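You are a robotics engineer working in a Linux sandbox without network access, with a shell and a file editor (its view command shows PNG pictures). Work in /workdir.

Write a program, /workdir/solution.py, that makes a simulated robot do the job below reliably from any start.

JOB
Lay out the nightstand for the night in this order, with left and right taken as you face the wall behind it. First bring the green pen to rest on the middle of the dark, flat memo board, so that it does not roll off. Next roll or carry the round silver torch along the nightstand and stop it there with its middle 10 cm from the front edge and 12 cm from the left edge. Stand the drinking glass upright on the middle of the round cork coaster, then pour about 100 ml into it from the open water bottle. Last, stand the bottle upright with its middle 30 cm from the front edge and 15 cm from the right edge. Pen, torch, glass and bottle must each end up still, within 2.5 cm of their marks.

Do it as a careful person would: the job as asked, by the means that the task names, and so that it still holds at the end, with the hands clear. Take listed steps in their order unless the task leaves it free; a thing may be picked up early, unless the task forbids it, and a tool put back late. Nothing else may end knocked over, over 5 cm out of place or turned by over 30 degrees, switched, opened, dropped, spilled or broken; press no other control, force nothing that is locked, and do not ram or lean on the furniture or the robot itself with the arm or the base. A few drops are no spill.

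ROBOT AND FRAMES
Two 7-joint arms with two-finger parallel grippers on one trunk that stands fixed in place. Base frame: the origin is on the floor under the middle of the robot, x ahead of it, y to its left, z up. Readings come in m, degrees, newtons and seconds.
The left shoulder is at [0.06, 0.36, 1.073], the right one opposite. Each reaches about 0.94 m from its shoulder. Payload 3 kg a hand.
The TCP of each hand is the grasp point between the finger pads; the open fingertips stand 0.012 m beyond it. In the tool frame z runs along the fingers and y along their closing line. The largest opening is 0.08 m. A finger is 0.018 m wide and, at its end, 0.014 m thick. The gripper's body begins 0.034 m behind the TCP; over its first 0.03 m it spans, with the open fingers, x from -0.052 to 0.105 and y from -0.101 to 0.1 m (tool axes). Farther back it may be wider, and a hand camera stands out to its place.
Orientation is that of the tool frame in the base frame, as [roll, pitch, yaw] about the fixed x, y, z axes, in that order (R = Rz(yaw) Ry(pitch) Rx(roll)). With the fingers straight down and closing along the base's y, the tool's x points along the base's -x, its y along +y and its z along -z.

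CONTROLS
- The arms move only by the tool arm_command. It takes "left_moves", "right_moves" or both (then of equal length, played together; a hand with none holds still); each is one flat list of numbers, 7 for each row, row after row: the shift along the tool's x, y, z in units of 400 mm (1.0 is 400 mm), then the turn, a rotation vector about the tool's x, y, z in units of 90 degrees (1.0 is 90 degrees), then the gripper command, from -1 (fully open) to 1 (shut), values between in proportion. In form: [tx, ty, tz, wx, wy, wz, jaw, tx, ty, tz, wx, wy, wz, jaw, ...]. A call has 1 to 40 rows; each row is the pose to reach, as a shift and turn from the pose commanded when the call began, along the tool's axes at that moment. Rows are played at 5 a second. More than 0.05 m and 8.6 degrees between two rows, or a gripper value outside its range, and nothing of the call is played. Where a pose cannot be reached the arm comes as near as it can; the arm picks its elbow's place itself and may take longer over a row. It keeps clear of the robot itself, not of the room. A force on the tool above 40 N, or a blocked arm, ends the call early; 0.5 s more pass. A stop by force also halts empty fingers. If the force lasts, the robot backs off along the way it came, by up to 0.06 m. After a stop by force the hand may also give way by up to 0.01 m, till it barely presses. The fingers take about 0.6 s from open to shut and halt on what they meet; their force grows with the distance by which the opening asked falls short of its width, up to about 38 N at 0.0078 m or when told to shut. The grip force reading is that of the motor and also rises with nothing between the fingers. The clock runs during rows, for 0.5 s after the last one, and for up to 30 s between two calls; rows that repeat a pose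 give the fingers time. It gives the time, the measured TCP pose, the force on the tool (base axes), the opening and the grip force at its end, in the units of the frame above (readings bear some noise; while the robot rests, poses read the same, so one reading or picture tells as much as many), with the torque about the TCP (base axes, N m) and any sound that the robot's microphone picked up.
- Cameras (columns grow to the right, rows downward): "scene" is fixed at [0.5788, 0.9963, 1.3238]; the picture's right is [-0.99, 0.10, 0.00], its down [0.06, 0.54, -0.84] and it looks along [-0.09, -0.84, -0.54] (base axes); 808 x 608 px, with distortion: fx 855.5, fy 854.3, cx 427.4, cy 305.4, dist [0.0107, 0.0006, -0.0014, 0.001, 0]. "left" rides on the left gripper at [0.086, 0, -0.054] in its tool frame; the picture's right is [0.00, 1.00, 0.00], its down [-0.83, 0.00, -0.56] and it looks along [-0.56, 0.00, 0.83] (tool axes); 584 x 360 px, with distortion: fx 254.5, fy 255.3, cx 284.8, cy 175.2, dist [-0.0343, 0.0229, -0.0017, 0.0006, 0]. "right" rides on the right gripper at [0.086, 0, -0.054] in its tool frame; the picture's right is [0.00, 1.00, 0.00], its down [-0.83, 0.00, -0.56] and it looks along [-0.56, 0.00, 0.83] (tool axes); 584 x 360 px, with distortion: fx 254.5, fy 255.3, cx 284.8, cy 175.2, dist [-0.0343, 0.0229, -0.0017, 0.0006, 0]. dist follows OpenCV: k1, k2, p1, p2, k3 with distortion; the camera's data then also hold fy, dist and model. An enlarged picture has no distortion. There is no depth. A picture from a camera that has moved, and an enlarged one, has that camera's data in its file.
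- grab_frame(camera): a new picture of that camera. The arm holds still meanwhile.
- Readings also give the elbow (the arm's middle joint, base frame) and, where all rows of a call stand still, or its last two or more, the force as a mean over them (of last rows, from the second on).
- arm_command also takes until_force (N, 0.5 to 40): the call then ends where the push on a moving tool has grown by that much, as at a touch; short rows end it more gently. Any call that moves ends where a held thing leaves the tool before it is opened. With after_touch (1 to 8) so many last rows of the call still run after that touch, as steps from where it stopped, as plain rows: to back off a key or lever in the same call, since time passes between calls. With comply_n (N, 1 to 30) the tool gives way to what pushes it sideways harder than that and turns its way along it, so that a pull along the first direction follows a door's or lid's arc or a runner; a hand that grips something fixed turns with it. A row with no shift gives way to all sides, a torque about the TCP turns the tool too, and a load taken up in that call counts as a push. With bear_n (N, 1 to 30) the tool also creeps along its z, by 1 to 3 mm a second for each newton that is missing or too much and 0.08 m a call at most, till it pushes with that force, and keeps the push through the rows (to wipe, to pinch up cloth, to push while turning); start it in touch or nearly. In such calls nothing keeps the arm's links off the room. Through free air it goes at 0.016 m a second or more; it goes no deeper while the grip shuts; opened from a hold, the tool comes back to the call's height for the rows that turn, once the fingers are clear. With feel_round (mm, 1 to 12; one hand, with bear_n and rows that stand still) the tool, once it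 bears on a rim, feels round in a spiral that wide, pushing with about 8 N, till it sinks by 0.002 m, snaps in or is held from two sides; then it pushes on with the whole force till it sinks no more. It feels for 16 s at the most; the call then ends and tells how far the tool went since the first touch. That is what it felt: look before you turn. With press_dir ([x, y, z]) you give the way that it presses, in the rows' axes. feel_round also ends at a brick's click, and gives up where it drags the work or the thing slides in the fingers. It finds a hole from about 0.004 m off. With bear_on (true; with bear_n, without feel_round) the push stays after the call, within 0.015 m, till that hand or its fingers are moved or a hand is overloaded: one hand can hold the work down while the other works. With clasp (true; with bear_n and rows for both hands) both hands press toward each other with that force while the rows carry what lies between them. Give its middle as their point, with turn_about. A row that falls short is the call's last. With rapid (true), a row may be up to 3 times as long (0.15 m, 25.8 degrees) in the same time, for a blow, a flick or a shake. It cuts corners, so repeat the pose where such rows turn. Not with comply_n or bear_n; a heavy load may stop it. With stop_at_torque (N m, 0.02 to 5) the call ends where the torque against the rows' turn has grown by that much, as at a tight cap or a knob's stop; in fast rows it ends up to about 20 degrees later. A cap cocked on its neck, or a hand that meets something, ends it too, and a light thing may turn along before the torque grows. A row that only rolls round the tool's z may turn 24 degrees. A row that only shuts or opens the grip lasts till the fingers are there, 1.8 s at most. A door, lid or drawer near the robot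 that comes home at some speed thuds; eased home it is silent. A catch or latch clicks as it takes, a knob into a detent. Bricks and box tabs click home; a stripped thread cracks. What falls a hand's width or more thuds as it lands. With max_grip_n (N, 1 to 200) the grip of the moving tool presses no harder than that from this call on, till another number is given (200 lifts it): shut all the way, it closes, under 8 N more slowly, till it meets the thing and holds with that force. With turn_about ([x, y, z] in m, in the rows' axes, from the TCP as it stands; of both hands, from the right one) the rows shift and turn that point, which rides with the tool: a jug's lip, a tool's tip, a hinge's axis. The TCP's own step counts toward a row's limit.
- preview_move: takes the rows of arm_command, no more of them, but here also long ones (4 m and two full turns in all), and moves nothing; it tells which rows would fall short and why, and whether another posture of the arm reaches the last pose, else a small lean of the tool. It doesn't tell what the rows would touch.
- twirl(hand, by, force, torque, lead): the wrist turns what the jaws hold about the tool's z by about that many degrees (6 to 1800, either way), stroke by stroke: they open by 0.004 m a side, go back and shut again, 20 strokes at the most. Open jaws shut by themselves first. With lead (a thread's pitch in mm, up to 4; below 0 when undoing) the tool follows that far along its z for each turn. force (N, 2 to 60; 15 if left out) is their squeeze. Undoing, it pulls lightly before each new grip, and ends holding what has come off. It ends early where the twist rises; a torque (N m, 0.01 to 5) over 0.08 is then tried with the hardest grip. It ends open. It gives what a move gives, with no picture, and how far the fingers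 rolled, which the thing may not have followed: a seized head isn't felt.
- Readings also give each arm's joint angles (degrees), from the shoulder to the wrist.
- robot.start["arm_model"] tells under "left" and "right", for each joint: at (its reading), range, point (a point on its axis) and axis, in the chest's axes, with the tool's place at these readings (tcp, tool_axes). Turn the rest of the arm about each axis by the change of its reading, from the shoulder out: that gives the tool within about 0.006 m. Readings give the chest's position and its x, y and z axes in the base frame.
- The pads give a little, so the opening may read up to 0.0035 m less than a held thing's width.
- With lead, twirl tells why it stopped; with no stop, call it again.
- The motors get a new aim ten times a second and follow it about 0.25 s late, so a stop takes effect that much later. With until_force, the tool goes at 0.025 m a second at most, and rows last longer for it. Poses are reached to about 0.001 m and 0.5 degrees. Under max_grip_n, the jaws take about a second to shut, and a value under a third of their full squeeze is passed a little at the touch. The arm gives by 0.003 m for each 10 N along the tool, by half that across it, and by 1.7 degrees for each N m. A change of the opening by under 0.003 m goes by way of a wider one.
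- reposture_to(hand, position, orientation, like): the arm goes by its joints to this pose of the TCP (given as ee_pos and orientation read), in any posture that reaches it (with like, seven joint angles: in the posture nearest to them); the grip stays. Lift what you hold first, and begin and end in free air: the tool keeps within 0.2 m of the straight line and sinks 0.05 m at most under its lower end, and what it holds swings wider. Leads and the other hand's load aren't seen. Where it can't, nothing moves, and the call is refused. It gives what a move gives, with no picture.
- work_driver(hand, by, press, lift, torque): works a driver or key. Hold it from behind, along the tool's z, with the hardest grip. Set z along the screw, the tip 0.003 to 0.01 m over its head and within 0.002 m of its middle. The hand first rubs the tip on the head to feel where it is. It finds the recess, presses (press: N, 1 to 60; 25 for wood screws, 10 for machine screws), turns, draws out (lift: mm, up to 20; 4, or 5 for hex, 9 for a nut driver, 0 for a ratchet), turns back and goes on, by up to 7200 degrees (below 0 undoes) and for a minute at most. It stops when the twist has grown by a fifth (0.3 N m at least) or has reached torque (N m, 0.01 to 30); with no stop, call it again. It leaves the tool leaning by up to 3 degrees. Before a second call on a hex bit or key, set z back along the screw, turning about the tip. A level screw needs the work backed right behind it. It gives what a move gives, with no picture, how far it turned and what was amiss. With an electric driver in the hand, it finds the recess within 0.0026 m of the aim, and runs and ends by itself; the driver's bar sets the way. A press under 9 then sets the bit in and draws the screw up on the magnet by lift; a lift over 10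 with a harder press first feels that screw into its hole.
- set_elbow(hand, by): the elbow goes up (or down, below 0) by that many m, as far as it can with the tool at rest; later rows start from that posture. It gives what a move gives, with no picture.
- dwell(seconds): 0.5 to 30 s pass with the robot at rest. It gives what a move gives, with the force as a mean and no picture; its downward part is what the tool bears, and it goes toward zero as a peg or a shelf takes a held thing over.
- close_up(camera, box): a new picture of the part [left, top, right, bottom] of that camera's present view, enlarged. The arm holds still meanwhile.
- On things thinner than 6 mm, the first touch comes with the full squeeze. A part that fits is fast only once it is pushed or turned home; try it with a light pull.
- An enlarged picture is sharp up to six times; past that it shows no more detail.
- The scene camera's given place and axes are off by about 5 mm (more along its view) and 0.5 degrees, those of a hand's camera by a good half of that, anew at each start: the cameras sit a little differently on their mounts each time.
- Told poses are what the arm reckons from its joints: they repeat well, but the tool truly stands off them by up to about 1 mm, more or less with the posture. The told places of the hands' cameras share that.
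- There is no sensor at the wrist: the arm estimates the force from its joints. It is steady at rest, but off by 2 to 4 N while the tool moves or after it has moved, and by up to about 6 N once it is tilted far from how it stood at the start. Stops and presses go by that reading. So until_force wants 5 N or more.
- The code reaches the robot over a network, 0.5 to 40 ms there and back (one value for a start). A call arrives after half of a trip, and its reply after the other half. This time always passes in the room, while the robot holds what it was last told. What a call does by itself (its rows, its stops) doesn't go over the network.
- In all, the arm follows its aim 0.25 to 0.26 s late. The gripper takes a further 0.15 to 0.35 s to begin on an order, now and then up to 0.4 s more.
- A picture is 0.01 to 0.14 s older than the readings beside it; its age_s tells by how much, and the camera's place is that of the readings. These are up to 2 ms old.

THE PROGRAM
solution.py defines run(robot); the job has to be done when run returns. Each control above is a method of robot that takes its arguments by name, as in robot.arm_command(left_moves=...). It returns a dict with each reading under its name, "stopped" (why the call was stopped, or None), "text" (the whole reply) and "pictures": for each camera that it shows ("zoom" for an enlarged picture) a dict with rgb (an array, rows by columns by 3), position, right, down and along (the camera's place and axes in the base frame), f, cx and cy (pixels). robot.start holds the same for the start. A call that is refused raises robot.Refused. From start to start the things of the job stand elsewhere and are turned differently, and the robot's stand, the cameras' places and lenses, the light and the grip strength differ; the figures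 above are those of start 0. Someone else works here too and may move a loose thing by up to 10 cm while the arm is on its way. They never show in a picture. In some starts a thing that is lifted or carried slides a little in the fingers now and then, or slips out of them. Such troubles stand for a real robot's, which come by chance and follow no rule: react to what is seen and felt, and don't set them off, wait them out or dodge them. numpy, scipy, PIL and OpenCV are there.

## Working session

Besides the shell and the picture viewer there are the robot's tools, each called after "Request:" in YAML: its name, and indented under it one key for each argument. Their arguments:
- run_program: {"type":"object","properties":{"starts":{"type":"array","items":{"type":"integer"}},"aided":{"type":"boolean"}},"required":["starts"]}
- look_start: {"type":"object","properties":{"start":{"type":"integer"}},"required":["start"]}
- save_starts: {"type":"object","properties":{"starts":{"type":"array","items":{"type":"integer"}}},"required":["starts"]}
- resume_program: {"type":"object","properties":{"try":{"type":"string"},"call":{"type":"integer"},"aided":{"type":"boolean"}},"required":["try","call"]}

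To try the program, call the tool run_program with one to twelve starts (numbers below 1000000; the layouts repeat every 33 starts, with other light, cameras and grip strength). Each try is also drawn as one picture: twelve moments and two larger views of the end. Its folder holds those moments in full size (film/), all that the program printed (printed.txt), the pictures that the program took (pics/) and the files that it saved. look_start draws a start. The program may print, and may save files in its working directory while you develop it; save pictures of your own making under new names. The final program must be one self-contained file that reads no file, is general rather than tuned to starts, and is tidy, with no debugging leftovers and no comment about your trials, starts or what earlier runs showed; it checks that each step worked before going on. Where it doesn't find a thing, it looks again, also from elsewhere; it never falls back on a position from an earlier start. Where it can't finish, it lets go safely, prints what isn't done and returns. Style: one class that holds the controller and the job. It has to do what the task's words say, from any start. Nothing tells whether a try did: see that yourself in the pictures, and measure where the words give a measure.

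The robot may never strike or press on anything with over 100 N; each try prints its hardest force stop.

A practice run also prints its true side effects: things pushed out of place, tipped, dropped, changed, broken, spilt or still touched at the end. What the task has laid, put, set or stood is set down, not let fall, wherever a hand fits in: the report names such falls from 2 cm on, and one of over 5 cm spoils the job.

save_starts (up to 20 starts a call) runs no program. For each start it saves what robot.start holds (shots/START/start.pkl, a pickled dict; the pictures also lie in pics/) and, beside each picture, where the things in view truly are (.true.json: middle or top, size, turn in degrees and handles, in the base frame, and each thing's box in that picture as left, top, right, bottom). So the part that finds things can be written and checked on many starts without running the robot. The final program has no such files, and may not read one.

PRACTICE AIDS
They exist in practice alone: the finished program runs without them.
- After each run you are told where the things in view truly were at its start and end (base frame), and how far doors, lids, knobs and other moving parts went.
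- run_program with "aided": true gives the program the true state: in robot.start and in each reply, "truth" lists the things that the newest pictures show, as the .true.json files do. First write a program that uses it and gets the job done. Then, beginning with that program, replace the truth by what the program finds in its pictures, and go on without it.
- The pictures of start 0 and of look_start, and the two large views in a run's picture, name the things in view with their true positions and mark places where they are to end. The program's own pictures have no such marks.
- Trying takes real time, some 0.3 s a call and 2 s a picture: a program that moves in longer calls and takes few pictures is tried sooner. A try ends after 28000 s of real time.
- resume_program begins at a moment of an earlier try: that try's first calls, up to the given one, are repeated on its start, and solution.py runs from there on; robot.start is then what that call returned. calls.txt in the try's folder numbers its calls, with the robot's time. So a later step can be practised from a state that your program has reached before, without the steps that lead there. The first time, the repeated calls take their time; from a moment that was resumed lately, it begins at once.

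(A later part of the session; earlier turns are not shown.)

View /workdir/dev/m1.png

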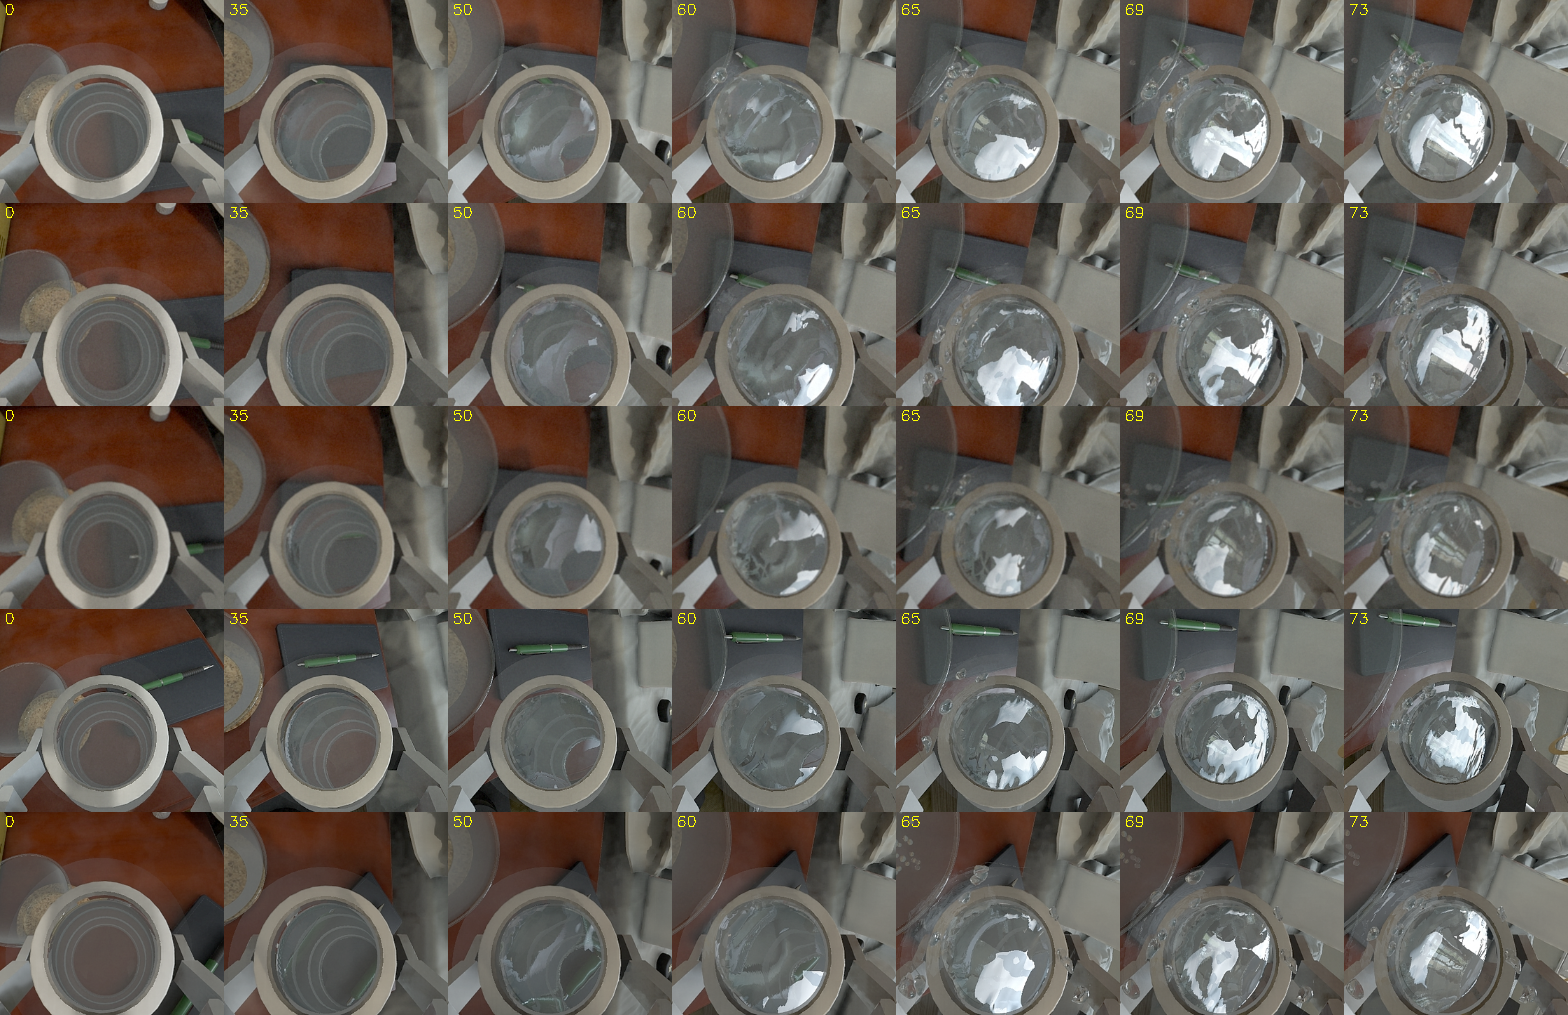

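```bash
cd /workdir && ls dev dev/parts && wc -l dev/parts/* && cat dev/parts/45_pour.py
```

```text
dev:
__pycache__
all.txt
base.py
build.sh
buildlog.sh
buildres.py
bundle.py
calls.py
carve.npz
carve.py
col.py
d1.txt
d2.txt
data.py
dbg.py
dbg2.py
dry.sh
dry.txt
ends.py
fake.py
final.sh
final_v1.py
final_v2.py
final_v3.py
jig.txt
job_dry.py
kin.py
lg.py
m1.png
m2.png
mont.py
mounts.pkl
mounts0.pkl
mounts1.pkl
parts
parts_v1
parts_v2
parts_v3
parts_v4
parts_v5
pourcalc.py
probe.py
pt.py
rect.py
st.py
summ.py
t1.py
t10.py
t11.py
t12.py
t13.py
t14.py
t15.py
t16.py
t17.py
t18.py
t18.sh
t19.py
t2.py
t20.py
t20.sh
t21.py
t21.sh
t21s.py
t22.py
t23.py
t23.sh
t24.py
t25.py
t26.py
t27.py
t28.py
t29.py
t3.py
t30.py
t31.py
t32.py
t4.py
t5.py
t6.py
t7.py
t8.py
t9.py
tr.py
unwrap.py
zooms.py

dev/parts:
00_head.py
05_log.py
10_geom.py
20_plan.py
30_ctrl.py
40_see.py
41_aided.py
42_see.py
45_pour.py
46_pourtest.py
50_job.py
60_collect.py
70_logged.py
80_water.py
  139 dev/parts/00_head.py
    8 dev/parts/05_log.py
  215 dev/parts/10_geom.py
  223 dev/parts/20_plan.py
   73 dev/parts/30_ctrl.py
   25 dev/parts/40_see.py
   56 dev/parts/41_aided.py
  276 dev/parts/42_see.py
  118 dev/parts/45_pour.py
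   70 dev/parts/46_pourtest.py
  177 dev/parts/50_job.py
   23 dev/parts/60_collect.py
  106 dev/parts/70_logged.py
   27 dev/parts/80_water.py
 1536 total
    # ---------------------------------------------------------------- pouring

    def pour_poses(self, heading, skew, tilts):
        """Hand poses that tip the held bottle over the glass; skew is the pour's way from straight ahead."""
        name, grasp = self.held
        tilts, way = np.asarray(tilts, float), heading + 180 + skew
        along = np.interp(tilts, (0, 20, 40, 55, 90), (-0.072, -0.05, -0.025, -0.011, -0.007))
        above = np.interp(tilts, (0, 20, 40, 55, 65, 78, 90), (0.11, 0.106, 0.08, 0.05, 0.037, 0.024, 0.02))
        lips = self.things['glass'][:3] + self.spun(np.c_[along, 0 * along, PROFILES['glass'][0][-1] + above], way)
        height, radius = (values[-1] for values in PROFILES['bottle'])
        lip = self.spun(self.things[name][:3] - grasp[:3], heading - grasp[3]) + self.spun([radius, 0, height], way)
        upright = np.r_[0, 0, 0, heading, grasp[4:]]
        poses = np.tile(upright, (len(tilts), 1))
        poses[:, 5:] = tilts[:, None] * self.spun([0, 1, 0], 180 + skew)[:2]
        poses[:, :3] = lips - self.rotation(poses) @ (lip @ self.rotation(upright))
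        return poses

    def lookout(self):
        """The left hand's pose for seeing the water rise in the glass."""
        glass = self.things['glass']
        back = max(0.04, glass[0] - self.origin[0] - 0.15)
        return np.array([glass[0] - back, glass[1] + 0.29, 0.775, np.degrees(np.arctan2(-0.29, back)), 0, 0, 0])

    def plan_pour(self, hand):
        """The way to beside the glass, and a heading and skew that pour clear of it and in the other hand's sight.
        A small skew is unwelcome: tipped about the fingers' closing line, a bottle pivots between the pads."""
        ways = np.array(list(product(np.arange(138, 235, 12), (-50, -35, -20, 0, 20, 35, 50, 58, 65, 72, 80))))
        tails = np.array([self.pour_poses(*way, np.arange(0, 87, 8.6)) for way in ways])
        bodies = self.loaded_bodies(hand)
        gap = np.min([self.clearance(tails, spheres, self.obstacles({'bottle'})).min(1) for spheres, _ in bodies], 0)
        foot, eye = self.things['glass'][:3] + (0, 0, 0.03), self.lookout()[:3] + self.rotation(self.lookout()) @ CAMERA
        sight = (eye - foot) / np.linalg.norm(eye - foot)

        def off_sight(points):
            along = np.maximum((points - foot) @ sight, 0.04)
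            return np.linalg.norm(points - foot - along[..., None] * sight, axis=-1) - 0.025

        ease, arm = self.trace(hand, self.sampled(np.insert(tails, 0, self.pose[hand], 1), 0.06, 9))
        view = np.minimum(self.clearance(tails[:, -3:], bodies[0][0], [off_sight]).min(1),
                          (off_sight(arm[:, -3:, :, :3]) - arm[:, -3:, :, 3]).min((1, 2)))
        costs = (self.tightness(gap) + self.strain(ease - 3) + ((ways[:, 0] - self.pose[hand][3]) / 60) ** 2
                 + np.interp(view, (-0.02, 0.015), (6, 0)) + np.interp(np.abs(ways[:, 1]), (0, 50), (24, 0)))
        plan = self.plan_carry(hand, tails[:, 0], costs, tails)
        if plan: print('  pour plan', ways[plan[1]].tolist(), 'gap %.3f ease %.0f v%.0f' % (gap[plan[1]], ease[plan[1]], view[plan[1]] * 1000))  # DEV
        return plan and (plan[0], ways[plan[1]])

    def water(self, most=np.inf):
        """Millilitres in the glass, from the height of the band that they make on its near wall; None if none shows."""
        view = self.view('left', self.surface('glass', self.things['glass']), 0.15)
        foot, depths = self.things['glass'][:3], np.arange(-0.009, 0.065, 0.00025)
        x, y, _ = view['place'] - foot
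        wall = np.c_[GLASS_BORE + GLASS_TAPER * depths, 0 * depths, GLASS_FLOOR + depths][:, None]
        arcs = foot + self.spun(wall, np.degrees(np.arctan2(y, x)) + np.linspace(-50, 50, 60))
        shown = self.sample(view, 'water', self.project(view, arcs)[0])
        depths, edge = depths[10:-10], gaussian_filter1d(np.nan_to_num(shown[:-20] - shown[20:]).mean(1), 6)
        radii = GLASS_BORE + GLASS_TAPER * (depths - depths[edge[depths < 0.008].argmin()])
        volumes = 1e6 * np.pi * (radii ** 3 - GLASS_BORE ** 3) / (3 * GLASS_TAPER)
        edge *= (volumes > 0) & (volumes < most)
        print('  water %.0f edge %.3f other %.3f' % (volumes[edge.argmax()], edge.max(), edge[np.abs(volumes - volumes[edge.argmax()]) > 22].max()))  # DEV
        return volumes[edge.argmax()] if edge.max() > WATER_EDGE else None

    def slide(self, hand):
        """How the held bottle is seen to have shifted in the fingers, by the light collar below the hand's camera."""
        name, grasp = self.held
        view, (place, turn) = self.view(hand), self.measured(hand)
        back = self.rotation(grasp) @ turn.T
        view = dict(view, place=grasp[:3] + back @ (view['place'] - place), axes=view['axes'] @ back.T)
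        shifts = self.spun(np.mgrid[-15:16, -5:6, -44:7:2].reshape(3, -1).T / 1000, grasp[3])
        rings = self.things[name][:3] + self.spun(np.array(COLLAR)[:, None, None], np.arange(0, 360, 10))
        within, on, beside = self.sample(view, 'dark', self.project(view, rings + shifts[:, None])[0])
        scores = np.nan_to_num(np.minimum(within, beside) - on).clip(-1, 1).mean(1)
        shift = shifts[scores.argmax()]  # DEV
        print('  collar', (self.spun(shift, -grasp[3]) * 1000).round().tolist(), 'q %.2f' % scores.max(), 'unmoved %.2f' % scores[np.linalg.norm(shifts, axis=1) < MOST_SLIDE].max(), 'far %.2f' % scores[np.linalg.norm(shifts - shift, axis=1) > MOST_SLIDE].max())  # DEV
        return shifts[scores.argmax()] * (scores.max() > COLLAR_SHOWS)

    def sits_well(self, hand):
        return np.linalg.norm(self.slide(hand)) < MOST_SLIDE

    def tilt(self, hand, way, end, wait):
        """Turns the held bottle to a tilt, slowly where water runs, and waits; tells whether that went well."""
        start = np.hypot(*self.pose[hand][5:])
        poses = self.pour_poses(*way, np.linspace(start, end, 2 + int(abs(end - start) / 4))[1:])
        pace = 1 if 0 < end - start < 10 else 4.5
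        if not (self.move(hand, poses, step=0.012, turn=pace) and self.holds(hand, 'body')):
            return False
        self.state = self.robot.dwell(seconds=wait)
        return True

    def tip(self, hand, way):
        """Tips the bottle farther each time till the glass holds enough; the level is read with the flow stopped."""
        tilt, goal = 0, 71
        while goal > tilt and self.tilt(hand, way, goal, 4) and self.tilt(hand, way, goal - 6, 3):
            tilt = goal
            self.poured = self.water(self.poured + 60) or max(self.poured, np.interp(tilt, *TILT_YIELD))
            print('  tilt %.1f poured %.0f' % (tilt, self.poured))  # DEV
            if self.poured < POUR_ML - 3:
                goal = min(tilt + np.clip((POUR_ML - self.poured) / 11, 0.4, 4), 88)
        self.tilt(hand, way, 0, 0.5)
        self.poured = self.water() or self.poured

    def pour(self, hand):
        """Brings the held bottle beside the glass and, if that still stands there, pours; tells whether enough ran."""
        plan = self.plan_pour(hand)
        if plan is None or not self.carry(hand, 'body', plan[0]):
            return False
        self.travel('left', self.lookout())
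        tilting = self.pour_poses(*plan[1], np.arange(0, 87, 8.6))[None]
        if self.best_of(hand, tilting, np.zeros(1), self.loaded_bodies(hand)[:1], least=0)[1] is None:
            print('  pour plan FARLOOK')  # DEV
            self.withdraw('left')
        glass = self.things['glass']
        stands = self.look_closely('left', 'glass') and self.same_place('glass', glass, self.things['glass'])
        if stands and self.sits_well(hand):
            self.tip(hand, plan[1])
        self.withdraw('left')
        self.held = 'bottle', self.shifted(self.held[1], self.slide(hand) * (0, 0, -1))
        return 'pour' not in self.open_steps()
```

```bash
cd /workdir && cat dev/parts/00_head.py dev/parts/30_ctrl.py
```

```text
"""Lays out a nightstand: pen on the memo board, torch on its mark, glass on the coaster, a pour, bottle on its mark.

A pose is [x, y, z, heading, pitch, lean_x, lean_y] in m and degrees: the fingers point straight down, are pitched
toward the heading and then leaned by a level rotation vector. A thing is [x, y, z of its foot, yaw]. Places on the
nightstand (u, v) count from the middle of its front edge, u toward the wall and v to the left.
"""
from collections import namedtuple
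from contextlib import suppress
from functools import partial
from itertools import product

import cv2
import numpy as np
from scipy.ndimage import gaussian_filter1d, map_coordinates
from scipy.optimize import least_squares
from scipy.spatial.transform import Rotation

HANDS = ('left', 'right')
OTHER = {'left': 'right', 'right': 'left'}
HEADINGS = {'left': (-225, 95), 'right': (-95, 225)}
# Poses from which the hands overlook the nightstand, counted from its front edge; they wait at the first pair.
STATIONS = [{'left': [0.09, 0.3, 0.99, -10, 0, -20, 0], 'right': [0.09, -0.27, 1.0, 10, 0, 20, 0]},
            {'left': [0.07, 0.19, 1.0, -5, 0, -8, 0], 'right': [0.07, -0.16, 1.0, 5, 0, 8, 0]},
            {'left': [0.17, 0.24, 0.98, -10, -18, -14, 0], 'right': [0.17, -0.2, 0.98, 10, -18, 14, 0]}]
WIDE, SHUT = 0.08, 0.0004
CAMERA = (0.086, 0, -0.054)

TOP, DEPTH, WIDTH = 0.55, 0.40, 0.55
MARKS = {'torch': (0.10, WIDTH / 2 - 0.12), 'bottle': (0.30, 0.15 - WIDTH / 2)}
THINGS = ('board', 'coaster', 'pen', 'torch', 'bottle', 'glass')
RESTS_ON = {'pen': 'board', 'glass': 'coaster'}
STEPS = ('pen', 'torch', 'glass', 'pour', 'bottle')
NEEDS = {'pen': ('pen', 'board'), 'torch': ('torch',), 'glass': ('glass', 'coaster'), 'pour': ('bottle', 'glass'),
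         'bottle': ('bottle',)}
ON_MARK, OFF_MARK = 0.012, 0.018    # a step is done within the first, and is taken up again beyond the second
MOST_GOES = 16
POUR_ML, POUR_SLACK = 100, 15
COLLAR = [(radius, 0, 0.1595) for radius in (0.0108, 0.0138, 0.0166)]    # within, on and beside its light ring
COLLAR_SHOWS = 0.4
MOST_SLIDE = 0.008    # a bottle that has slid farther in the fingers is gripped anew before it pours
# The inside of the glass: the height of its floor, its radius there, and how that grows with height.
GLASS_FLOOR, GLASS_BORE, GLASS_TAPER = 0.01, 0.0325, 0.0485
WATER_EDGE = 0.026    # the least step in colour that counts as the water's edge
TILT_YIELD = ((66, 71, 75, 79, 82, 86), (0, 24, 42, 72, 102, 145))    # tilts, and the ml that the bottle gives at each

# Round things: places along the axis and the radius at each. Lying ones have their axis at the given height.
PROFILES = {
    'pen': ([-0.071, -0.054, 0.072], [0.001, 0.005, 0.005]),
    'torch': ([-0.083, -0.04, -0.025, 0.083], [0.022, 0.022, 0.0155, 0.0155]),
    'coaster': ([0, 0.006], [0.05, 0.05]),
    'glass': ([0, 0.092], [0.0355, 0.04]),
    'bottle': ([0, 0.108, 0.12, 0.131, 0.142, 0.152, 0.157, 0.1595, 0.162, 0.175],
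               [0.028, 0.028, 0.0255, 0.021, 0.017, 0.0135, 0.0125, 0.0152, 0.0124, 0.0124]),
}
LYING = {'pen': 0.006, 'torch': 0.0193}
SAG = {'pen': 0, 'torch': 0.048}    # the slope toward the thin end
BOARD = (0.11, 0.172)
THICKNESS = {'board': 0.007, 'coaster': 0.006}

# How the round things show: for each part its cue, its profile, and whether each of its two ends has an edge.
PARTS = {
    'pen': [('green', ([-0.018, 0.061], [0.004, 0.004]), (1, 1)), ('grey', ([-0.052, -0.02], [0.004, 0.0045]), (0, 0)),
            ('light', ([-0.068, -0.054], [0.002, 0.0035]), (0, 0))],
    'torch': [('silver', ([-0.083, -0.04, -0.025, 0.079], [0.0212, 0.0212, 0.0153, 0.0153]), (1, 1))],
    'coaster': [('cork', PROFILES['coaster'], (1, 1))],
    'glass': [('grey', PROFILES['glass'], (1, 1))],
    'bottle': [('grey', ([0, 0.108, 0.12, 0.131, 0.152], [0.0287, 0.0287, 0.026, 0.0217, 0.014]), (1, 0)),
               ('light', ([0.158, 0.16], [0.0152, 0.0152]), (1, 1))],
}
# Straight edges that tell where the nightstand is and how the cameras sit: its top and the switch plate over it in
# (u, v, z), and a finger's dark pad in the tool frame.
TOP_EDGES = [[(0.001, -0.26, 0.535), (0.001, 0.26, 0.535)], [(0.02, -0.274, 0.546), (0.22, -0.274, 0.546)],
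             [(0.02, 0.276, 0.546), (0.17, 0.276, 0.546)]]
PLATE_EDGES = [[(0.402, -0.14, 0.778), (0.402, 0.22, 0.778)], [(0.406, -0.14, 0.866), (0.406, 0.22, 0.866)],
               [(0.404, -0.147, 0.785), (0.404, -0.147, 0.86)], [(0.404, 0.2235, 0.785), (0.404, 0.2235, 0.86)]]
PAD_EDGES = [[(0.0087, 0.041, 0.0116), (0.0087, 0.048, 0.0116)], [(0.0087, 0.0495, 0.0094), (0.0087, 0.0495, -0.0036)],
             [(0.0087, 0.0463, -0.0061), (0.0087, 0.0398, -0.0126)]]

# How well pictures must agree with a thing: at a new place, at a place where it was seen before, and on the way in.
SURE, SURE_AGAIN = 0.6, 0.3
STILL_THERE = {'pen': 0.35, 'torch': 0.2, 'glass': 0.45, 'bottle': 0.14}

# Kinds of hold: the squeeze in N, and the least and greatest opening that tell of a good one.
HOLDS = {'pen': (25, 0.005, 0.0135), 'torch': (40, 0.024, 0.036), 'rim': (40, SHUT, 0.009),
         'neck': (40, 0.02, 0.037), 'body': (40, 0.049, 0.059)}
# Grips to try on each thing: kind, opening on the way in, and how unwelcome it is. A fence drags and does not hold.
GRIPS = {
    'pen': (('pen', 0.026, 0), ('pen', 0.018, 1.5), ('fence', 0.033, 6), ('fence', 0.044, 6)),
    'torch': (('torch', 0.052, 0), ('torch', 0.042, 1.5)),
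    'glass': (('rim', 0.026, 0),),
    'bottle': (('neck', 0.056, 0), ('neck', 0.044, 1.5), ('body', WIDE, 1)),
}
# Things are carried low, this far over the board's top: enough for one that slides down in the fingers. A lying one
# may droop as well, and goes higher by a share of the distance from its middle to the grip.
LEAST_RISE = {'pen': 0.011, 'torch': 0.009, 'glass': 0.02, 'bottle': 0.026}
DROOP = 0.25

# What stands round the things, as blocks (low corner, high corner, slanted faces as normal and point) in (u, v, z).
FURNITURE = [
    ((0.408, -2, 0), (2, 2, 2), []),                                                         # wall
    ((0.397, -0.16, 0.765), (2, 0.3, 0.88), []),                                             # light switches
    ((0.19, 0.065, 0), (0.39, 0.26, 2), [((-0.113, 0, 1), (0.216, 0, 0.583))]),              # telephone
    ((0.203, 0.161, 0), (0.38, 0.211, 2), [((-0.113, 0, 1), (0.203, 0, 0.614))]),            # its handset
    ((0.176, 0.185, 0), (0.2, 0.28, 0.59), []),                                              # its cord
    ((0.352, -0.213, 0), (0.388, -0.177, 0.567), []),                                        # the bottle's lid
    ((0.22, -2, 0), (2, -0.19, 0.9), [((-0.66, 0.75, 0), (0.343, -0.19, 0))]),               # right pillow
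    ((0.205, 0.205, 0), (2, 2, 0.97), [((-0.913, 0, 0.407), (0.205, 0, 0.58))]),             # left pillow
    ((-2, 0.28, 0), (2, 2, 0.575), []),                                                      # left bed
    ((-2, -2, 0), (2, -0.3, 0.575), []),                                                     # right bed
    ((-0.02, -2, 0), (0.22, -0.42, 0.95), []),                                               # bag on the bed
    ((-0.2, -2, 0), (0.2, -0.52, 1.09), []),                                                 # its handles
]
STAND = ((-2, -0.5, 0), (0.165, 0.5, 0.74), [])
# Gaps that a plan may leave: the least of all, the least without a last resort's price, and more than it ever needs.
GRAZE, SAFE, ROOMY = -0.003, 0.002, 0.02
LAST_RESORT = 25

Plan = namedtuple('Plan', 'cost name hand grip purpose pours way entry')


class NightstandJob:
    def __init__(self, robot):
        self.robot = robot
        self.state = robot.start
        self.chains = {hand: self.read_chain(hand) for hand in HANDS}
        self.pose = {hand: self.read_pose(hand) for hand in HANDS}
        self.opening = {hand: WIDE for hand in HANDS}
        self.postures = {}
        self.origin = np.array([0.38, 0.0, 0.0])
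        self.mounts = {hand: np.zeros(6) for hand in HANDS}
        self.white = {}
        self.things = {}
        self.unseen = list(THINGS)
        self.doubted = {}
        self.detours = dict.fromkeys(GRIPS, 0)
        self.held = None
        self.poured = 0.0
        self.passed = set()

    # ---------------------------------------------------------------- moving

    def send(self, hand, places, turns, **options):
        """One call of the arm through these tool poses, reckoned from where the tool stands."""
        place, turn = self.measured(hand)
        rows = np.c_[(places - place) @ turn / 0.4, Rotation.from_matrix(turn.T @ turns).as_rotvec() / (np.pi / 2)]
        lead = int(max(np.linalg.norm(rows[0, :3]) / 0.11, np.linalg.norm(rows[0, 3:]) / 0.088))
        rows = np.r_[np.linspace(0, rows[0], lead + 2)[1:-1], rows][:40]
        rows = np.insert(rows, 6, 1 - 2 * self.opening[hand] / WIDE, 1)
        self.state = self.robot.arm_command(**{hand + '_moves': rows.ravel().tolist()}, **options)
        return self.state['stopped']

    def move(self, hand, waypoints, step=0.038, turn=7, exact=True, **options):
        """Moves through the waypoints; tells whether the last was reached with no stop."""
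        waypoints = [self.pose[hand], *np.reshape(waypoints, (-1, 7))]
        waypoints = waypoints[:1] + [b for a, b in zip(waypoints, waypoints[1:]) if np.abs(b - a).max() > 1e-5]
        path = self.sampled(waypoints, step, turn)
        for first in range(1, len(path), 38):
            rows = path[first:first + 38]
            stopped = self.send(hand, rows[:, :3], self.rotation(rows), **options)
            place, axes = self.measured(hand)
            misses = (np.linalg.norm(path[:, :3] - place, axis=1)
                      + 0.1 * np.linalg.norm(self.rotation(path) - axes, axis=(1, 2)))
            if stopped or misses[first + len(rows) - 1] > 0.012:
                print('  stop', hand, str(stopped)[:110].replace('the force on the tool changed by as much as was asked', 'TOUCH').split(';')[0], np.round(place - rows[-1, :3], 4), self.state[hand + '_contact_force'])  # DEV
                self.pose[hand] = np.r_[place, path[misses.argmin(), 3:]]
                return False
        self.pose[hand] = path[-1]
        if exact and not options and np.linalg.norm(self.measured(hand)[0] - path[-1, :3]) > 0.0015:
            self.send(hand, path[-1:, :3], self.rotation(path[-1:]))
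        return True

    def set_jaws(self, hand, opening, **options):
        self.opening[hand] = opening
        place, turn = self.measured(hand)
        self.send(hand, np.tile(place, (3, 1)), np.tile(turn, (3, 1, 1)), **options)

    def holds(self, hand, kind):
        _, low, high = HOLDS[kind]
        return low <= self.state[hand + '_gripper_width'] <= high

    def camera(self, hand):
        """Where a hand's camera is now, as its picture would tell it."""
        start, (place, turn) = self.robot.start, self.measured(hand)
        first = start['pictures'][hand]
        change = turn @ Rotation.from_euler('xyz', start[hand + '_orientation'], degrees=True).as_matrix().T
        moved = {key: change @ first[key] for key in ('right', 'down', 'along')}
        return dict(first, **moved, position=place + change @ np.subtract(first['position'], start[hand + '_ee_pos']))

    def watch(self, hand, station=0):
        return self.shifted(STATIONS[station][hand], self.origin)

    def travel(self, hand, end, least=SAFE):
        """Moves an empty hand to a pose by a free way, if there is one."""
        options, lengths = self.ways(self.pose[hand], end[None])
        bodies = [(self.tool_spheres(self.opening[hand]), self.obstacles(()))]
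        best = self.best_of(hand, options[0], lengths[0], bodies, least=least)[1]
        return best is not None and self.move(hand, options[0, best])

    def withdraw(self, hand):
        """Brings an empty hand back to where it waits, open, with its arm in the posture that it had there first."""
        self.opening[hand] = WIDE
        if not (self.travel(hand, self.watch(hand), least=-0.02)
                or self.move(hand, self.ways(self.pose[hand], self.watch(hand)[None])[0][0, 2])):
            return
        print('  home', hand, np.round(np.degrees(self.joints(hand))).tolist())  # DEV
        if np.abs(np.degrees(self.joints(hand)) - self.postures[hand]).max() > 15:
            with suppress(self.robot.Refused):
                self.state = self.robot.reposture_to(hand=hand, position=self.state[hand + '_ee_pos'],
                                                     orientation=self.state[hand + '_orientation'],
                                                     like=self.postures[hand])
                print('  reposture', hand, np.round(np.degrees(self.joints(hand))).tolist(), np.round(self.measured(hand)[0] - self.pose[hand][:3], 4), self.state['stopped'])  # DEV
```

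```bash
cd /workdir && cat dev/parts/50_job.py; cat dev/parts/70_logged.py; cat dev/final.sh dev/buildlog.sh dev/buildres.py
```

```text
    # ---------------------------------------------------------------- handling a thing

    def reach(self, plan, aim):
        """Brings a hand before a thing, looking again until thing and plan agree; gives the last plan, or None."""
        for _ in range(4):
            if not (self.move(plan.hand, plan.way) and self.look_closely(plan.hand, plan.name)):
                break
            plan = self.plan_fetch(plan.name, [plan.hand], aim)
            if not plan:
                break
            change = np.abs(plan.entry[0] - self.pose[plan.hand])
            if change[:3].max() < 0.02 and change[3:].max() < 13:
                return plan
        return None

    def go_in(self, hand, name, opening, entry):
        """Goes down round a thing with open fingers, keeping an eye on it; backs out if it is gone or in the way."""
        self.move(hand, entry[0])
        self.set_jaws(hand, opening)
        for stage, options in enumerate(({}, dict(step=0.015), dict(step=0.005, until_force=8))):
            self.move(hand, entry[stage], **options)
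            if np.linalg.norm((self.pose[hand] - entry[stage])[:3]) > 0.0015 or not self.still_there(hand, name):
                self.move(hand, entry[:stage][::-1], step=0.012)
                return False
        return True

    def take(self, hand, name, kind):
        self.set_jaws(hand, 0, max_grip_n=HOLDS[kind][0])
        print('  grip', name, self.state[hand + '_gripper_width'], self.state[hand + '_grasp_force'])  # DEV
        if self.holds(hand, kind):
            self.held = name, self.pose[hand]
        return self.held is not None

    def let_go(self, hand, opening):
        """Opens the fingers and draws back. Fingers that are shut on nothing may rest on the thing, and stay shut."""
        if self.state[hand + '_gripper_width'] > SHUT:
            self.set_jaws(hand, opening)
        self.held = None
        self.move(hand, self.way_in(self.pose[hand])[1::-1], step=0.012)

    def set_down(self, hand, height):
        """Lowers the held thing till it stands: near the height reckoned for the hand, or where it sinks no more."""
        end = np.r_[self.pose[hand][:2], height - 0.004, self.pose[hand][3:]]
        for _ in range(4):
            before = self.pose[hand][2]
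            self.move(hand, end, step=0.002, until_force=6)
            if self.pose[hand][2] < height + 0.004 or self.pose[hand][2] > before - 0.0015:
                break
        self.move(hand, self.shifted(self.pose[hand], (0, 0, 0.0015)), exact=False)
        print('  eased', self.state[hand + '_gripper_width'], self.state[hand + '_contact_force'], np.round(self.measured(hand)[0][2] - height, 4))  # DEV

    def carry(self, hand, kind, way):
        """Lifts the held thing and takes it along a way; tells whether it got there, still held."""
        return (self.move(hand, way[1], step=0.005) and self.move(hand, way[2:], step=0.014, turn=5)
                and self.holds(hand, kind))

    def deliver(self, hand, grip, purpose):
        """Carries the held thing to its target, looks whether its support is still there, and sets it down."""
        name, grasp = self.held
        height = grasp[2]
        for looks in range(5):
            places, costs = self.placings(name, grasp[None], grip, purpose)
            plan = len(costs[0]) and self.plan_carry(hand, places[0], costs[0], self.way_in(places[0])[:, ::-2])
            if plan:
                height, mark = places[0, plan[1], 2], self.mark(name)
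                if not self.carry(hand, grip[0], plan[0]) or purpose != 'mark' or name not in RESTS_ON:
                    break
                if self.look_closely(hand, RESTS_ON[name]) and looks < 3:
                    if np.linalg.norm(self.mark(name) - mark) < 0.004:
                        break
                    continue
            purpose = 'back'
        if self.holds(hand, grip[0]):
            self.set_down(hand, height)
        self.things[name] = self.foot(hand)

    def handle(self, plan, aim):
        """One go at a thing: fetch it, pour from it if that is due, set it down and clear the hand."""
        name, hand = plan.name, plan.hand
        plan = self.reach(plan, aim)
        if plan and self.go_in(hand, name, plan.grip[1], plan.entry):
            kind, opening = plan.grip
            self.detours[name] += plan.purpose != 'mark'
            if plan.purpose == 'drag':
                places, costs = self.placings(name, plan.entry[2:], plan.grip, plan.purpose)
                self.move(hand, places[0, costs.argmin()], step=0.004, until_force=10)
            elif self.take(hand, name, kind):
                unpoured = plan.pours and not self.pour(hand)
                if self.holds(hand, kind):
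                    self.deliver(hand, plan.grip, 'back' if unpoured else plan.purpose)
            self.let_go(hand, opening)
        self.withdraw(hand)

    # ---------------------------------------------------------------- the job

    def miss(self, name):
        return np.linalg.norm((self.things[name][:3] - self.mark(name))[:2])

    def open_steps(self):
        """The steps that are not seen to be done, in their order."""
        done = {name: set(NEEDS[name]) <= set(self.things)
                and self.miss(name) < (OFF_MARK if name in self.passed else ON_MARK) for name in GRIPS}
        done['pour'] = self.poured > POUR_ML - POUR_SLACK
        return [step for step in STEPS if not done[step]]

    def choose(self, step):
        """The next plan and its aim: for the step's own thing, or else for one that is in its way."""
        name, aim = ('bottle', 'pour') if step == 'pour' else (step, 'mark')
        plan, crowding = self.plan_fetch(name, HANDS, aim), self.crowding(name)
        if plan and plan.cost < LAST_RESORT and (plan.purpose == 'mark' or self.detours[name] < 2 and not crowding):
            return plan, aim
        ends = np.array([self.things[name][:2], self.mark(name)[:2]])
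        gaps = {other: np.linalg.norm(ends - self.things[other][:2], axis=1) for other in STEPS[STEPS.index(step):]
                if other in GRIPS and other != name and self.detours[other] < 2}
        for other in sorted(gaps, key=lambda other: (other not in crowding, gaps[other][0])):
            clearing = gaps[other].min() < 0.18 and self.plan_fetch(other, HANDS, 'aside')
            if clearing and (not plan or clearing.cost < max(plan.cost, LAST_RESORT)):
                return clearing, 'aside'
        return (plan, aim) if plan and self.detours[name] < 4 else None

    def crowding(self, name):
        """The loose things that stand on or hard by a thing's mark."""
        targets = self.targets(name, 'mark')[0]
        skins = np.array([self.surface(name, target + [0, 0, 0, self.things[name][3]]) for target in targets])
        return [other for other in GRIPS
                if other != name and self.distance(other, self.things[other], skins).min(1).max() < 0.01]

    def work(self):
        """Surveys and handles a thing in turn till all is done; gives the reason if it cannot go on."""
        if not self.find_nightstand():
            return 'the nightstand was not found'
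        handled = None
        for goes in range(MOST_GOES + 1):
            self.survey()
            steps = self.open_steps()
            print(f"t={self.state['time_s']:.0f} open: {steps}")  # DEV
            needed = {handled, *(NEEDS[steps[0]] if steps else ())}
            missing = [name for name in self.unseen if name in needed or name not in self.things]
            if missing:
                self.things = {name: thing for name, thing in self.things.items() if name not in missing}
                return 'not found: ' + ', '.join(missing)
            if not steps or goes == MOST_GOES:
                break
            self.passed.update(STEPS[:STEPS.index(steps[0])])
            choice = self.choose(steps[0])
            if not choice:
                return 'no safe way was found'
            self.handle(*choice)
            handled = choice[0].name
        return 'too many goes failed' if steps else None

    def stand_down(self):
        """Puts down what a hand still holds, and clears both hands."""
        for hand in HANDS:
            if self.held and not self.opening[hand]:
                name, grasp = self.held
                self.move(hand, np.r_[self.pose[hand][:4], grasp[4:]], step=0.01, turn=4)
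                self.set_down(hand, grasp[2] - self.things[name][2] + TOP)
                self.let_go(hand, min(self.state[hand + '_gripper_width'] + 0.025, WIDE))
            self.withdraw(hand)

    def run(self):
        try:
            trouble = self.work()
        except self.robot.Refused as refusal:
            trouble = f'a call was refused: {refusal}'
            self.stand_down()
        if trouble:
            print(f"Not done: {', '.join(self.open_steps())} ({trouble}).")
        else:
            print(f'Done; the glass holds about {self.poured:.0f} ml.')
        if self.unseen:
            print('Not seen at the last look:', ', '.join(self.unseen))


def run(robot):
    NightstandJob(robot).run()


import builtins, pickle, time


def print(*a):
    with open('log.txt', 'a') as f:
        builtins.print(*a, file=f)


class Logged(NightstandJob):
    truth = {}
    count = 0

    def absorb(self, reply):
        NM = {'pen': 'pen', 'torch': 'torch', 'memo board': 'board', 'coaster': 'coaster', 'tumbler': 'glass', 'water bottle': 'bottle'}
        for t in reply.get('truth') or []:
            p, name = t.get('centre', t.get('top')), NM.get(t['name'])
            if t['name'] == 'nightstand top':
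                self.true_origin = np.array([p[0] - 0.2, p[1] - 0.0014, 0])
            if name:
                yaw = {'pen': t['yaw'] + 180, 'torch': t['yaw'] + 180, 'board': t['yaw']}.get(name, 0)
                new = np.array([p[0], p[1], max(t['foot_top_z'][0], TOP), (yaw + 180) % 360 - 180.])
                old = self.truth.get(name)
                if self.held and self.held[0] == name:
                    hand = [h for h in HANDS if not self.opening[h]][0]
                    place, turn = self.measured(hand)
                    mid = np.r_[p[:2], np.mean(t['foot_top_z'])]
                    print('  inhand', name, np.round((mid - place) @ turn * 1000).tolist(), 'tilt', t.get('tilt'))
                    new = None
                elif old is not None and name != getattr(self, 'last', None) and (np.linalg.norm(new[:3] - old[:3]) > 0.003 or name not in LYING and t.get('tilt')):
                    print('  MOVED', name, np.round(new - old, 3).tolist(), 'tilt', t.get('tilt'))
                self.truth[name] = new

    def take(self, hand, name, kind):
        self.truth[name] = None
        return super().take(hand, name, kind)

    def view(self, hand, points=None, margin=0.0):
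        close_up = self.robot.close_up
        outer = self

        class Spy:
            def __getattr__(s, k):
                return getattr(robot, k)

            def close_up(s, **kw):
                s.reply = close_up(**kw)
                return s.reply
        robot, self.robot = self.robot, Spy()
        try:
            view = super().view(hand, points, margin)
            reply = self.robot.reply
        finally:
            self.robot = robot
        import sys
        tag = sys._getframe(1).f_code.co_name
        if tag == '<listcomp>': tag = sys._getframe(2).f_code.co_name
        if tag == 'look_closely': tag = 'near_' + sys._getframe(1).f_locals['name']
        if tag == 'still_there': tag = 'still_' + sys._getframe(1).f_locals['name']
        self.count += 1
        state = {k: v for k, v in self.state.items() if k not in ('pictures', 'text', 'truth', 'arm_model')}
        pickle.dump(dict(pic=reply['pictures']['zoom'], truth=reply.get('truth'), camera=hand, tag=tag, state=state, held=self.held, pose=dict(self.pose), mounts=dict(self.mounts), white=dict(self.white),
                         things={k: v.copy() for k, v in self.things.items()}, origin=self.origin), open(f'p{self.count:03d}_{tag}_{hand}.pkl', 'wb'))
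        self.absorb(reply)
        self.last_truth = reply.get('truth')
        return view

    def note(self, name, thing, q, again, kind='far'):
        true, ref = self.truth.get(name), 'T'
        if true is None:
            true, ref = self.things.get(name, thing), 'K'
        e, per = thing - true, 180 if name == 'board' else 360
        print('  see', kind, name, ref, '%.0f %.0f %.0f q %.0f' % (e[0] * 1000, e[1] * 1000, (e[3] + per / 2) % per - per / 2 if name in ('board', *LYING) else 0, q * 100), 'again' if again else 'new', 'pic', self.count)

    def set_down(self, hand, height):
        name, grasp = self.held
        self.view(hand)
        t = [t for t in self.last_truth or [] if t['name'] == {'glass': 'tumbler', 'bottle': 'water bottle'}.get(name, name)]
        if t: print('  low', name, round(1000 * (t[0]['foot_top_z'][0] - (self.pose[hand][2] - grasp[2] + self.things[name][2]))))
        super().set_down(hand, height)

    def tilt(self, hand, way, end, wait):
        if end == 71 and np.hypot(*self.pose[hand][5:]) < 1:
            for mid in (35, 50, 60):
                super().tilt(hand, way, mid, 0.5)
                self.slide(hand)
        ok = super().tilt(hand, way, end, wait)
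        if wait == 3: self.slide(hand)
        return ok

    def find_nightstand(self):
        found = super().find_nightstand()
        print('  origin', np.round((self.origin - getattr(self, 'true_origin', np.round((self.origin - (0.39, 0.0236, 0)) / 0.05) * 0.05 + (0.39, 0.0236, 0)))[:2] * 1000, 1).tolist())
        return found


def run(robot):
    try:
        job = Logged(robot)
        job.run()
        print('  END t %.0f cpu %.0f' % (job.state['time_s'], time.process_time()))
    except Exception:
        import traceback
        print(traceback.format_exc())
        raise
#!/bin/sh
/workdir/dev/build.sh /tmp/all.py
grep -v '# DEV$' /tmp/all.py | cat -s > ${1:-/workdir/solution.py}
python3 - ${1:-/workdir/solution.py} <<'P'
import sys,re
s=open(sys.argv[1]).read().strip()+'\n'
s=s.replace('\n\nclass ','\n\n\nclass ').replace('\n\ndef run','\n\n\ndef run')
open(sys.argv[1],'w').write(s)
P
#!/bin/sh
/workdir/dev/build.sh /workdir/solution.py
cat /workdir/dev/parts/70_logged.py >> /workdir/solution.py
"""logging build that can be resumed in a try of the given start: buildres.py START [poured]"""
import sys,pickle,base64,zlib,os,numpy as np
os.system('sh /workdir/dev/buildlog.sh')
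s=pickle.load(open(f'/workdir/shots/{sys.argv[1]}/start.pkl','rb'))
s['pictures']={k:dict(v,rgb=np.zeros_like(v['rgb'])) for k,v in s['pictures'].items() if k!='scene'}
blob=base64.b64encode(zlib.compress(pickle.dumps(s))).decode()
open('/workdir/solution.py','a').write(f'''

def run(real):
    import base64, zlib
    class Proxy:
        start = pickle.loads(zlib.decompress(base64.b64decode('{blob}')))
        def __getattr__(s, k): return getattr(real, k)
    job = Logged(Proxy())
    job.state = real.dwell(seconds=0.5)
    job.pose = {{hand: job.read_pose(hand) for hand in HANDS}}
    job.poured = {sys.argv[2] if len(sys.argv)>2 else 0}
    job.run()
''')
```

```bash
cd /workdir && ls; python3 dev/lg.py 028_start314; python3 dev/lg.py 028_start311
```

```text
dev
pics
runs
shots
solution.py
start0
## 028_start314
 cal0.65 cal0.62 {origin [-0.9, 0.9]}
t=6 pen L2 N(pen 1,-2,0 q97) L0 s97 s75 s47 g8.8 c8 STOP<left row 24 (left hand): the held thing left the tool [0.001  0.0001 0.0003] [1.1, 0.9, 0.8]> RP [pen 1,1,0 q50* #12] [pen 1,1,0 q50 #14]
t=62 pen L2 N(pen 2,1,0 q60) L0 s57 s66 s65 g8.8 c5 ih[1,-1,8] N(boa -2,1,1 q58) low0 T e1/9.1 [pen 1,1,-1 q53 #22]
t=92 torch L2 N(tor -1,-1,1 q88) L1 s87 s70 s65 g29.1 c7 STOP<left row 6 (left hand): the force on the tool passed its limit at 40 N (the readings are from after the  [ 0.009  -0.0702  0.0041]> [pen 1,1,-1 q50 #28]
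t=121 torch L2 N(tor -2,-1,2 q90) L1 s89 s76 s81 g29.1 c7 ih[-22,2,-4] low-10 T e1/29.1 [pen 2,1,-2 q53 #35]
t=155 glass L2 N(gla -2,0,0 q96) L0 s96 s83 s88 g4.7 c9 ih[0,-35,40] N(coa -1,1,0 q76) low-2 T e2/4.7
t=190 pour Lneck/bottle-aside7 N(bot 0,-1,0 q98) Lneck/bottle-aside6 s98 s99 s92 g31.7 c12 ih[0,0,87] low-15 T T e15/23.4 [pen 2,2,-2 q54 #50]
t=230 pour Rbody4 N(bot 1,-1,0 q98) Rbody2 s98 s40 s30 g55.6 c13 P[174,58]g10e29v20 ih[-9,0,8] N(gla 2,0,0 q54) C[-1,1,0].66 C[0,0,-2].69 C[0,0,-2].46 C[1,0,2].24 C[3,5,-16].21 w22/37/11@71.0 C[2,5,-16].14 w37/42/10@75.0 C[-1,-3,-16].10 w61/44/9@79.0 C[1,-4,-44].20 w101/43/5@82.5 w100/52/6 C[0,0,-2].63 c12 low0 T e1/55.4 [pen 2,2,-2 q53 #72]
t=340 END {Done; the glass holds about 100 ml.} {END t 340 cpu 88}
## 028_start311
 cal0.65 cal0.64 {origin [0.6, 1.2]}
t=6 pen L1 N(pen 0,-1,0 q98) L0 s98 s91 s78 g8.8 c7 ih[0,-1,8] N(boa -4,-1,0 q51) low-1 T e2/8.8 [pen 2,1,0 q46 #14]
t=46 torch L2 {MOVED torch [0.033, 0.036, 0.0, 5.0] tilt 0} N(tor -15,-14,-2 q95* #15) L1 N(tor -2,-2,1 q86*) L1 s85 s80 s73 g29.0 c8 STOP<left row 13 (left hand): the held thing left the tool [-0.0057 -0.0409  0.0053] [-1.7, 0.1, -0.7]> [pen 2,2,0 q46 #21]
t=82 torch L3 N(tor -2,0,1 q78) L1 s80 s81 s77 g29.0 c7 ih[-21,1,-4] low1 T e2/29.0 [pen 2,2,0 q47 #28]
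t=117 glass R15 N(gla 0,0,0 q100) R15 s100 s96 s94 g5.3 c17 ih[18,-35,35] N(coa 1,0,0 q71) low-2 T e2/5.3 [pen 2,1,0 q46 #36]
t=156 pour Lneck/bottle-aside8 N(bot 0,0,0 q100) Lneck/bottle-aside6 s100 s98 s89 g31.5 c12 ih[20,0,74] low-4 T T e6/29.0 [pen 2,1,0 q43 #43]
t=198 pour Rbody4 N(bot 1,-1,0 q99) Rbody2 s98 s33 s33 g54.1 c14 P[162,65]g10e22v20 ih[-8,0,8] N(gla 0,0,0 q57) C[-1,0,-2].81 C[-1,-1,-2].83 C[-1,-1,-2].73 C[-2,0,0].26 C[0,0,2].22 w23/71/13@71.0 C[-3,-4,-12].24 w38/67/8@75.0 C[1,-1,-6].16 w74/62/15@79.0 C[1,0,-6].13 w100/50/9@81.4 w99/62/10 C[-1,1,-2].83 c12 low1 T e-0/53.9 [pen 3,2,0 q49 #65]
t=308 END {Done; the glass holds about 99 ml.} {END t 308 cpu 86}
```

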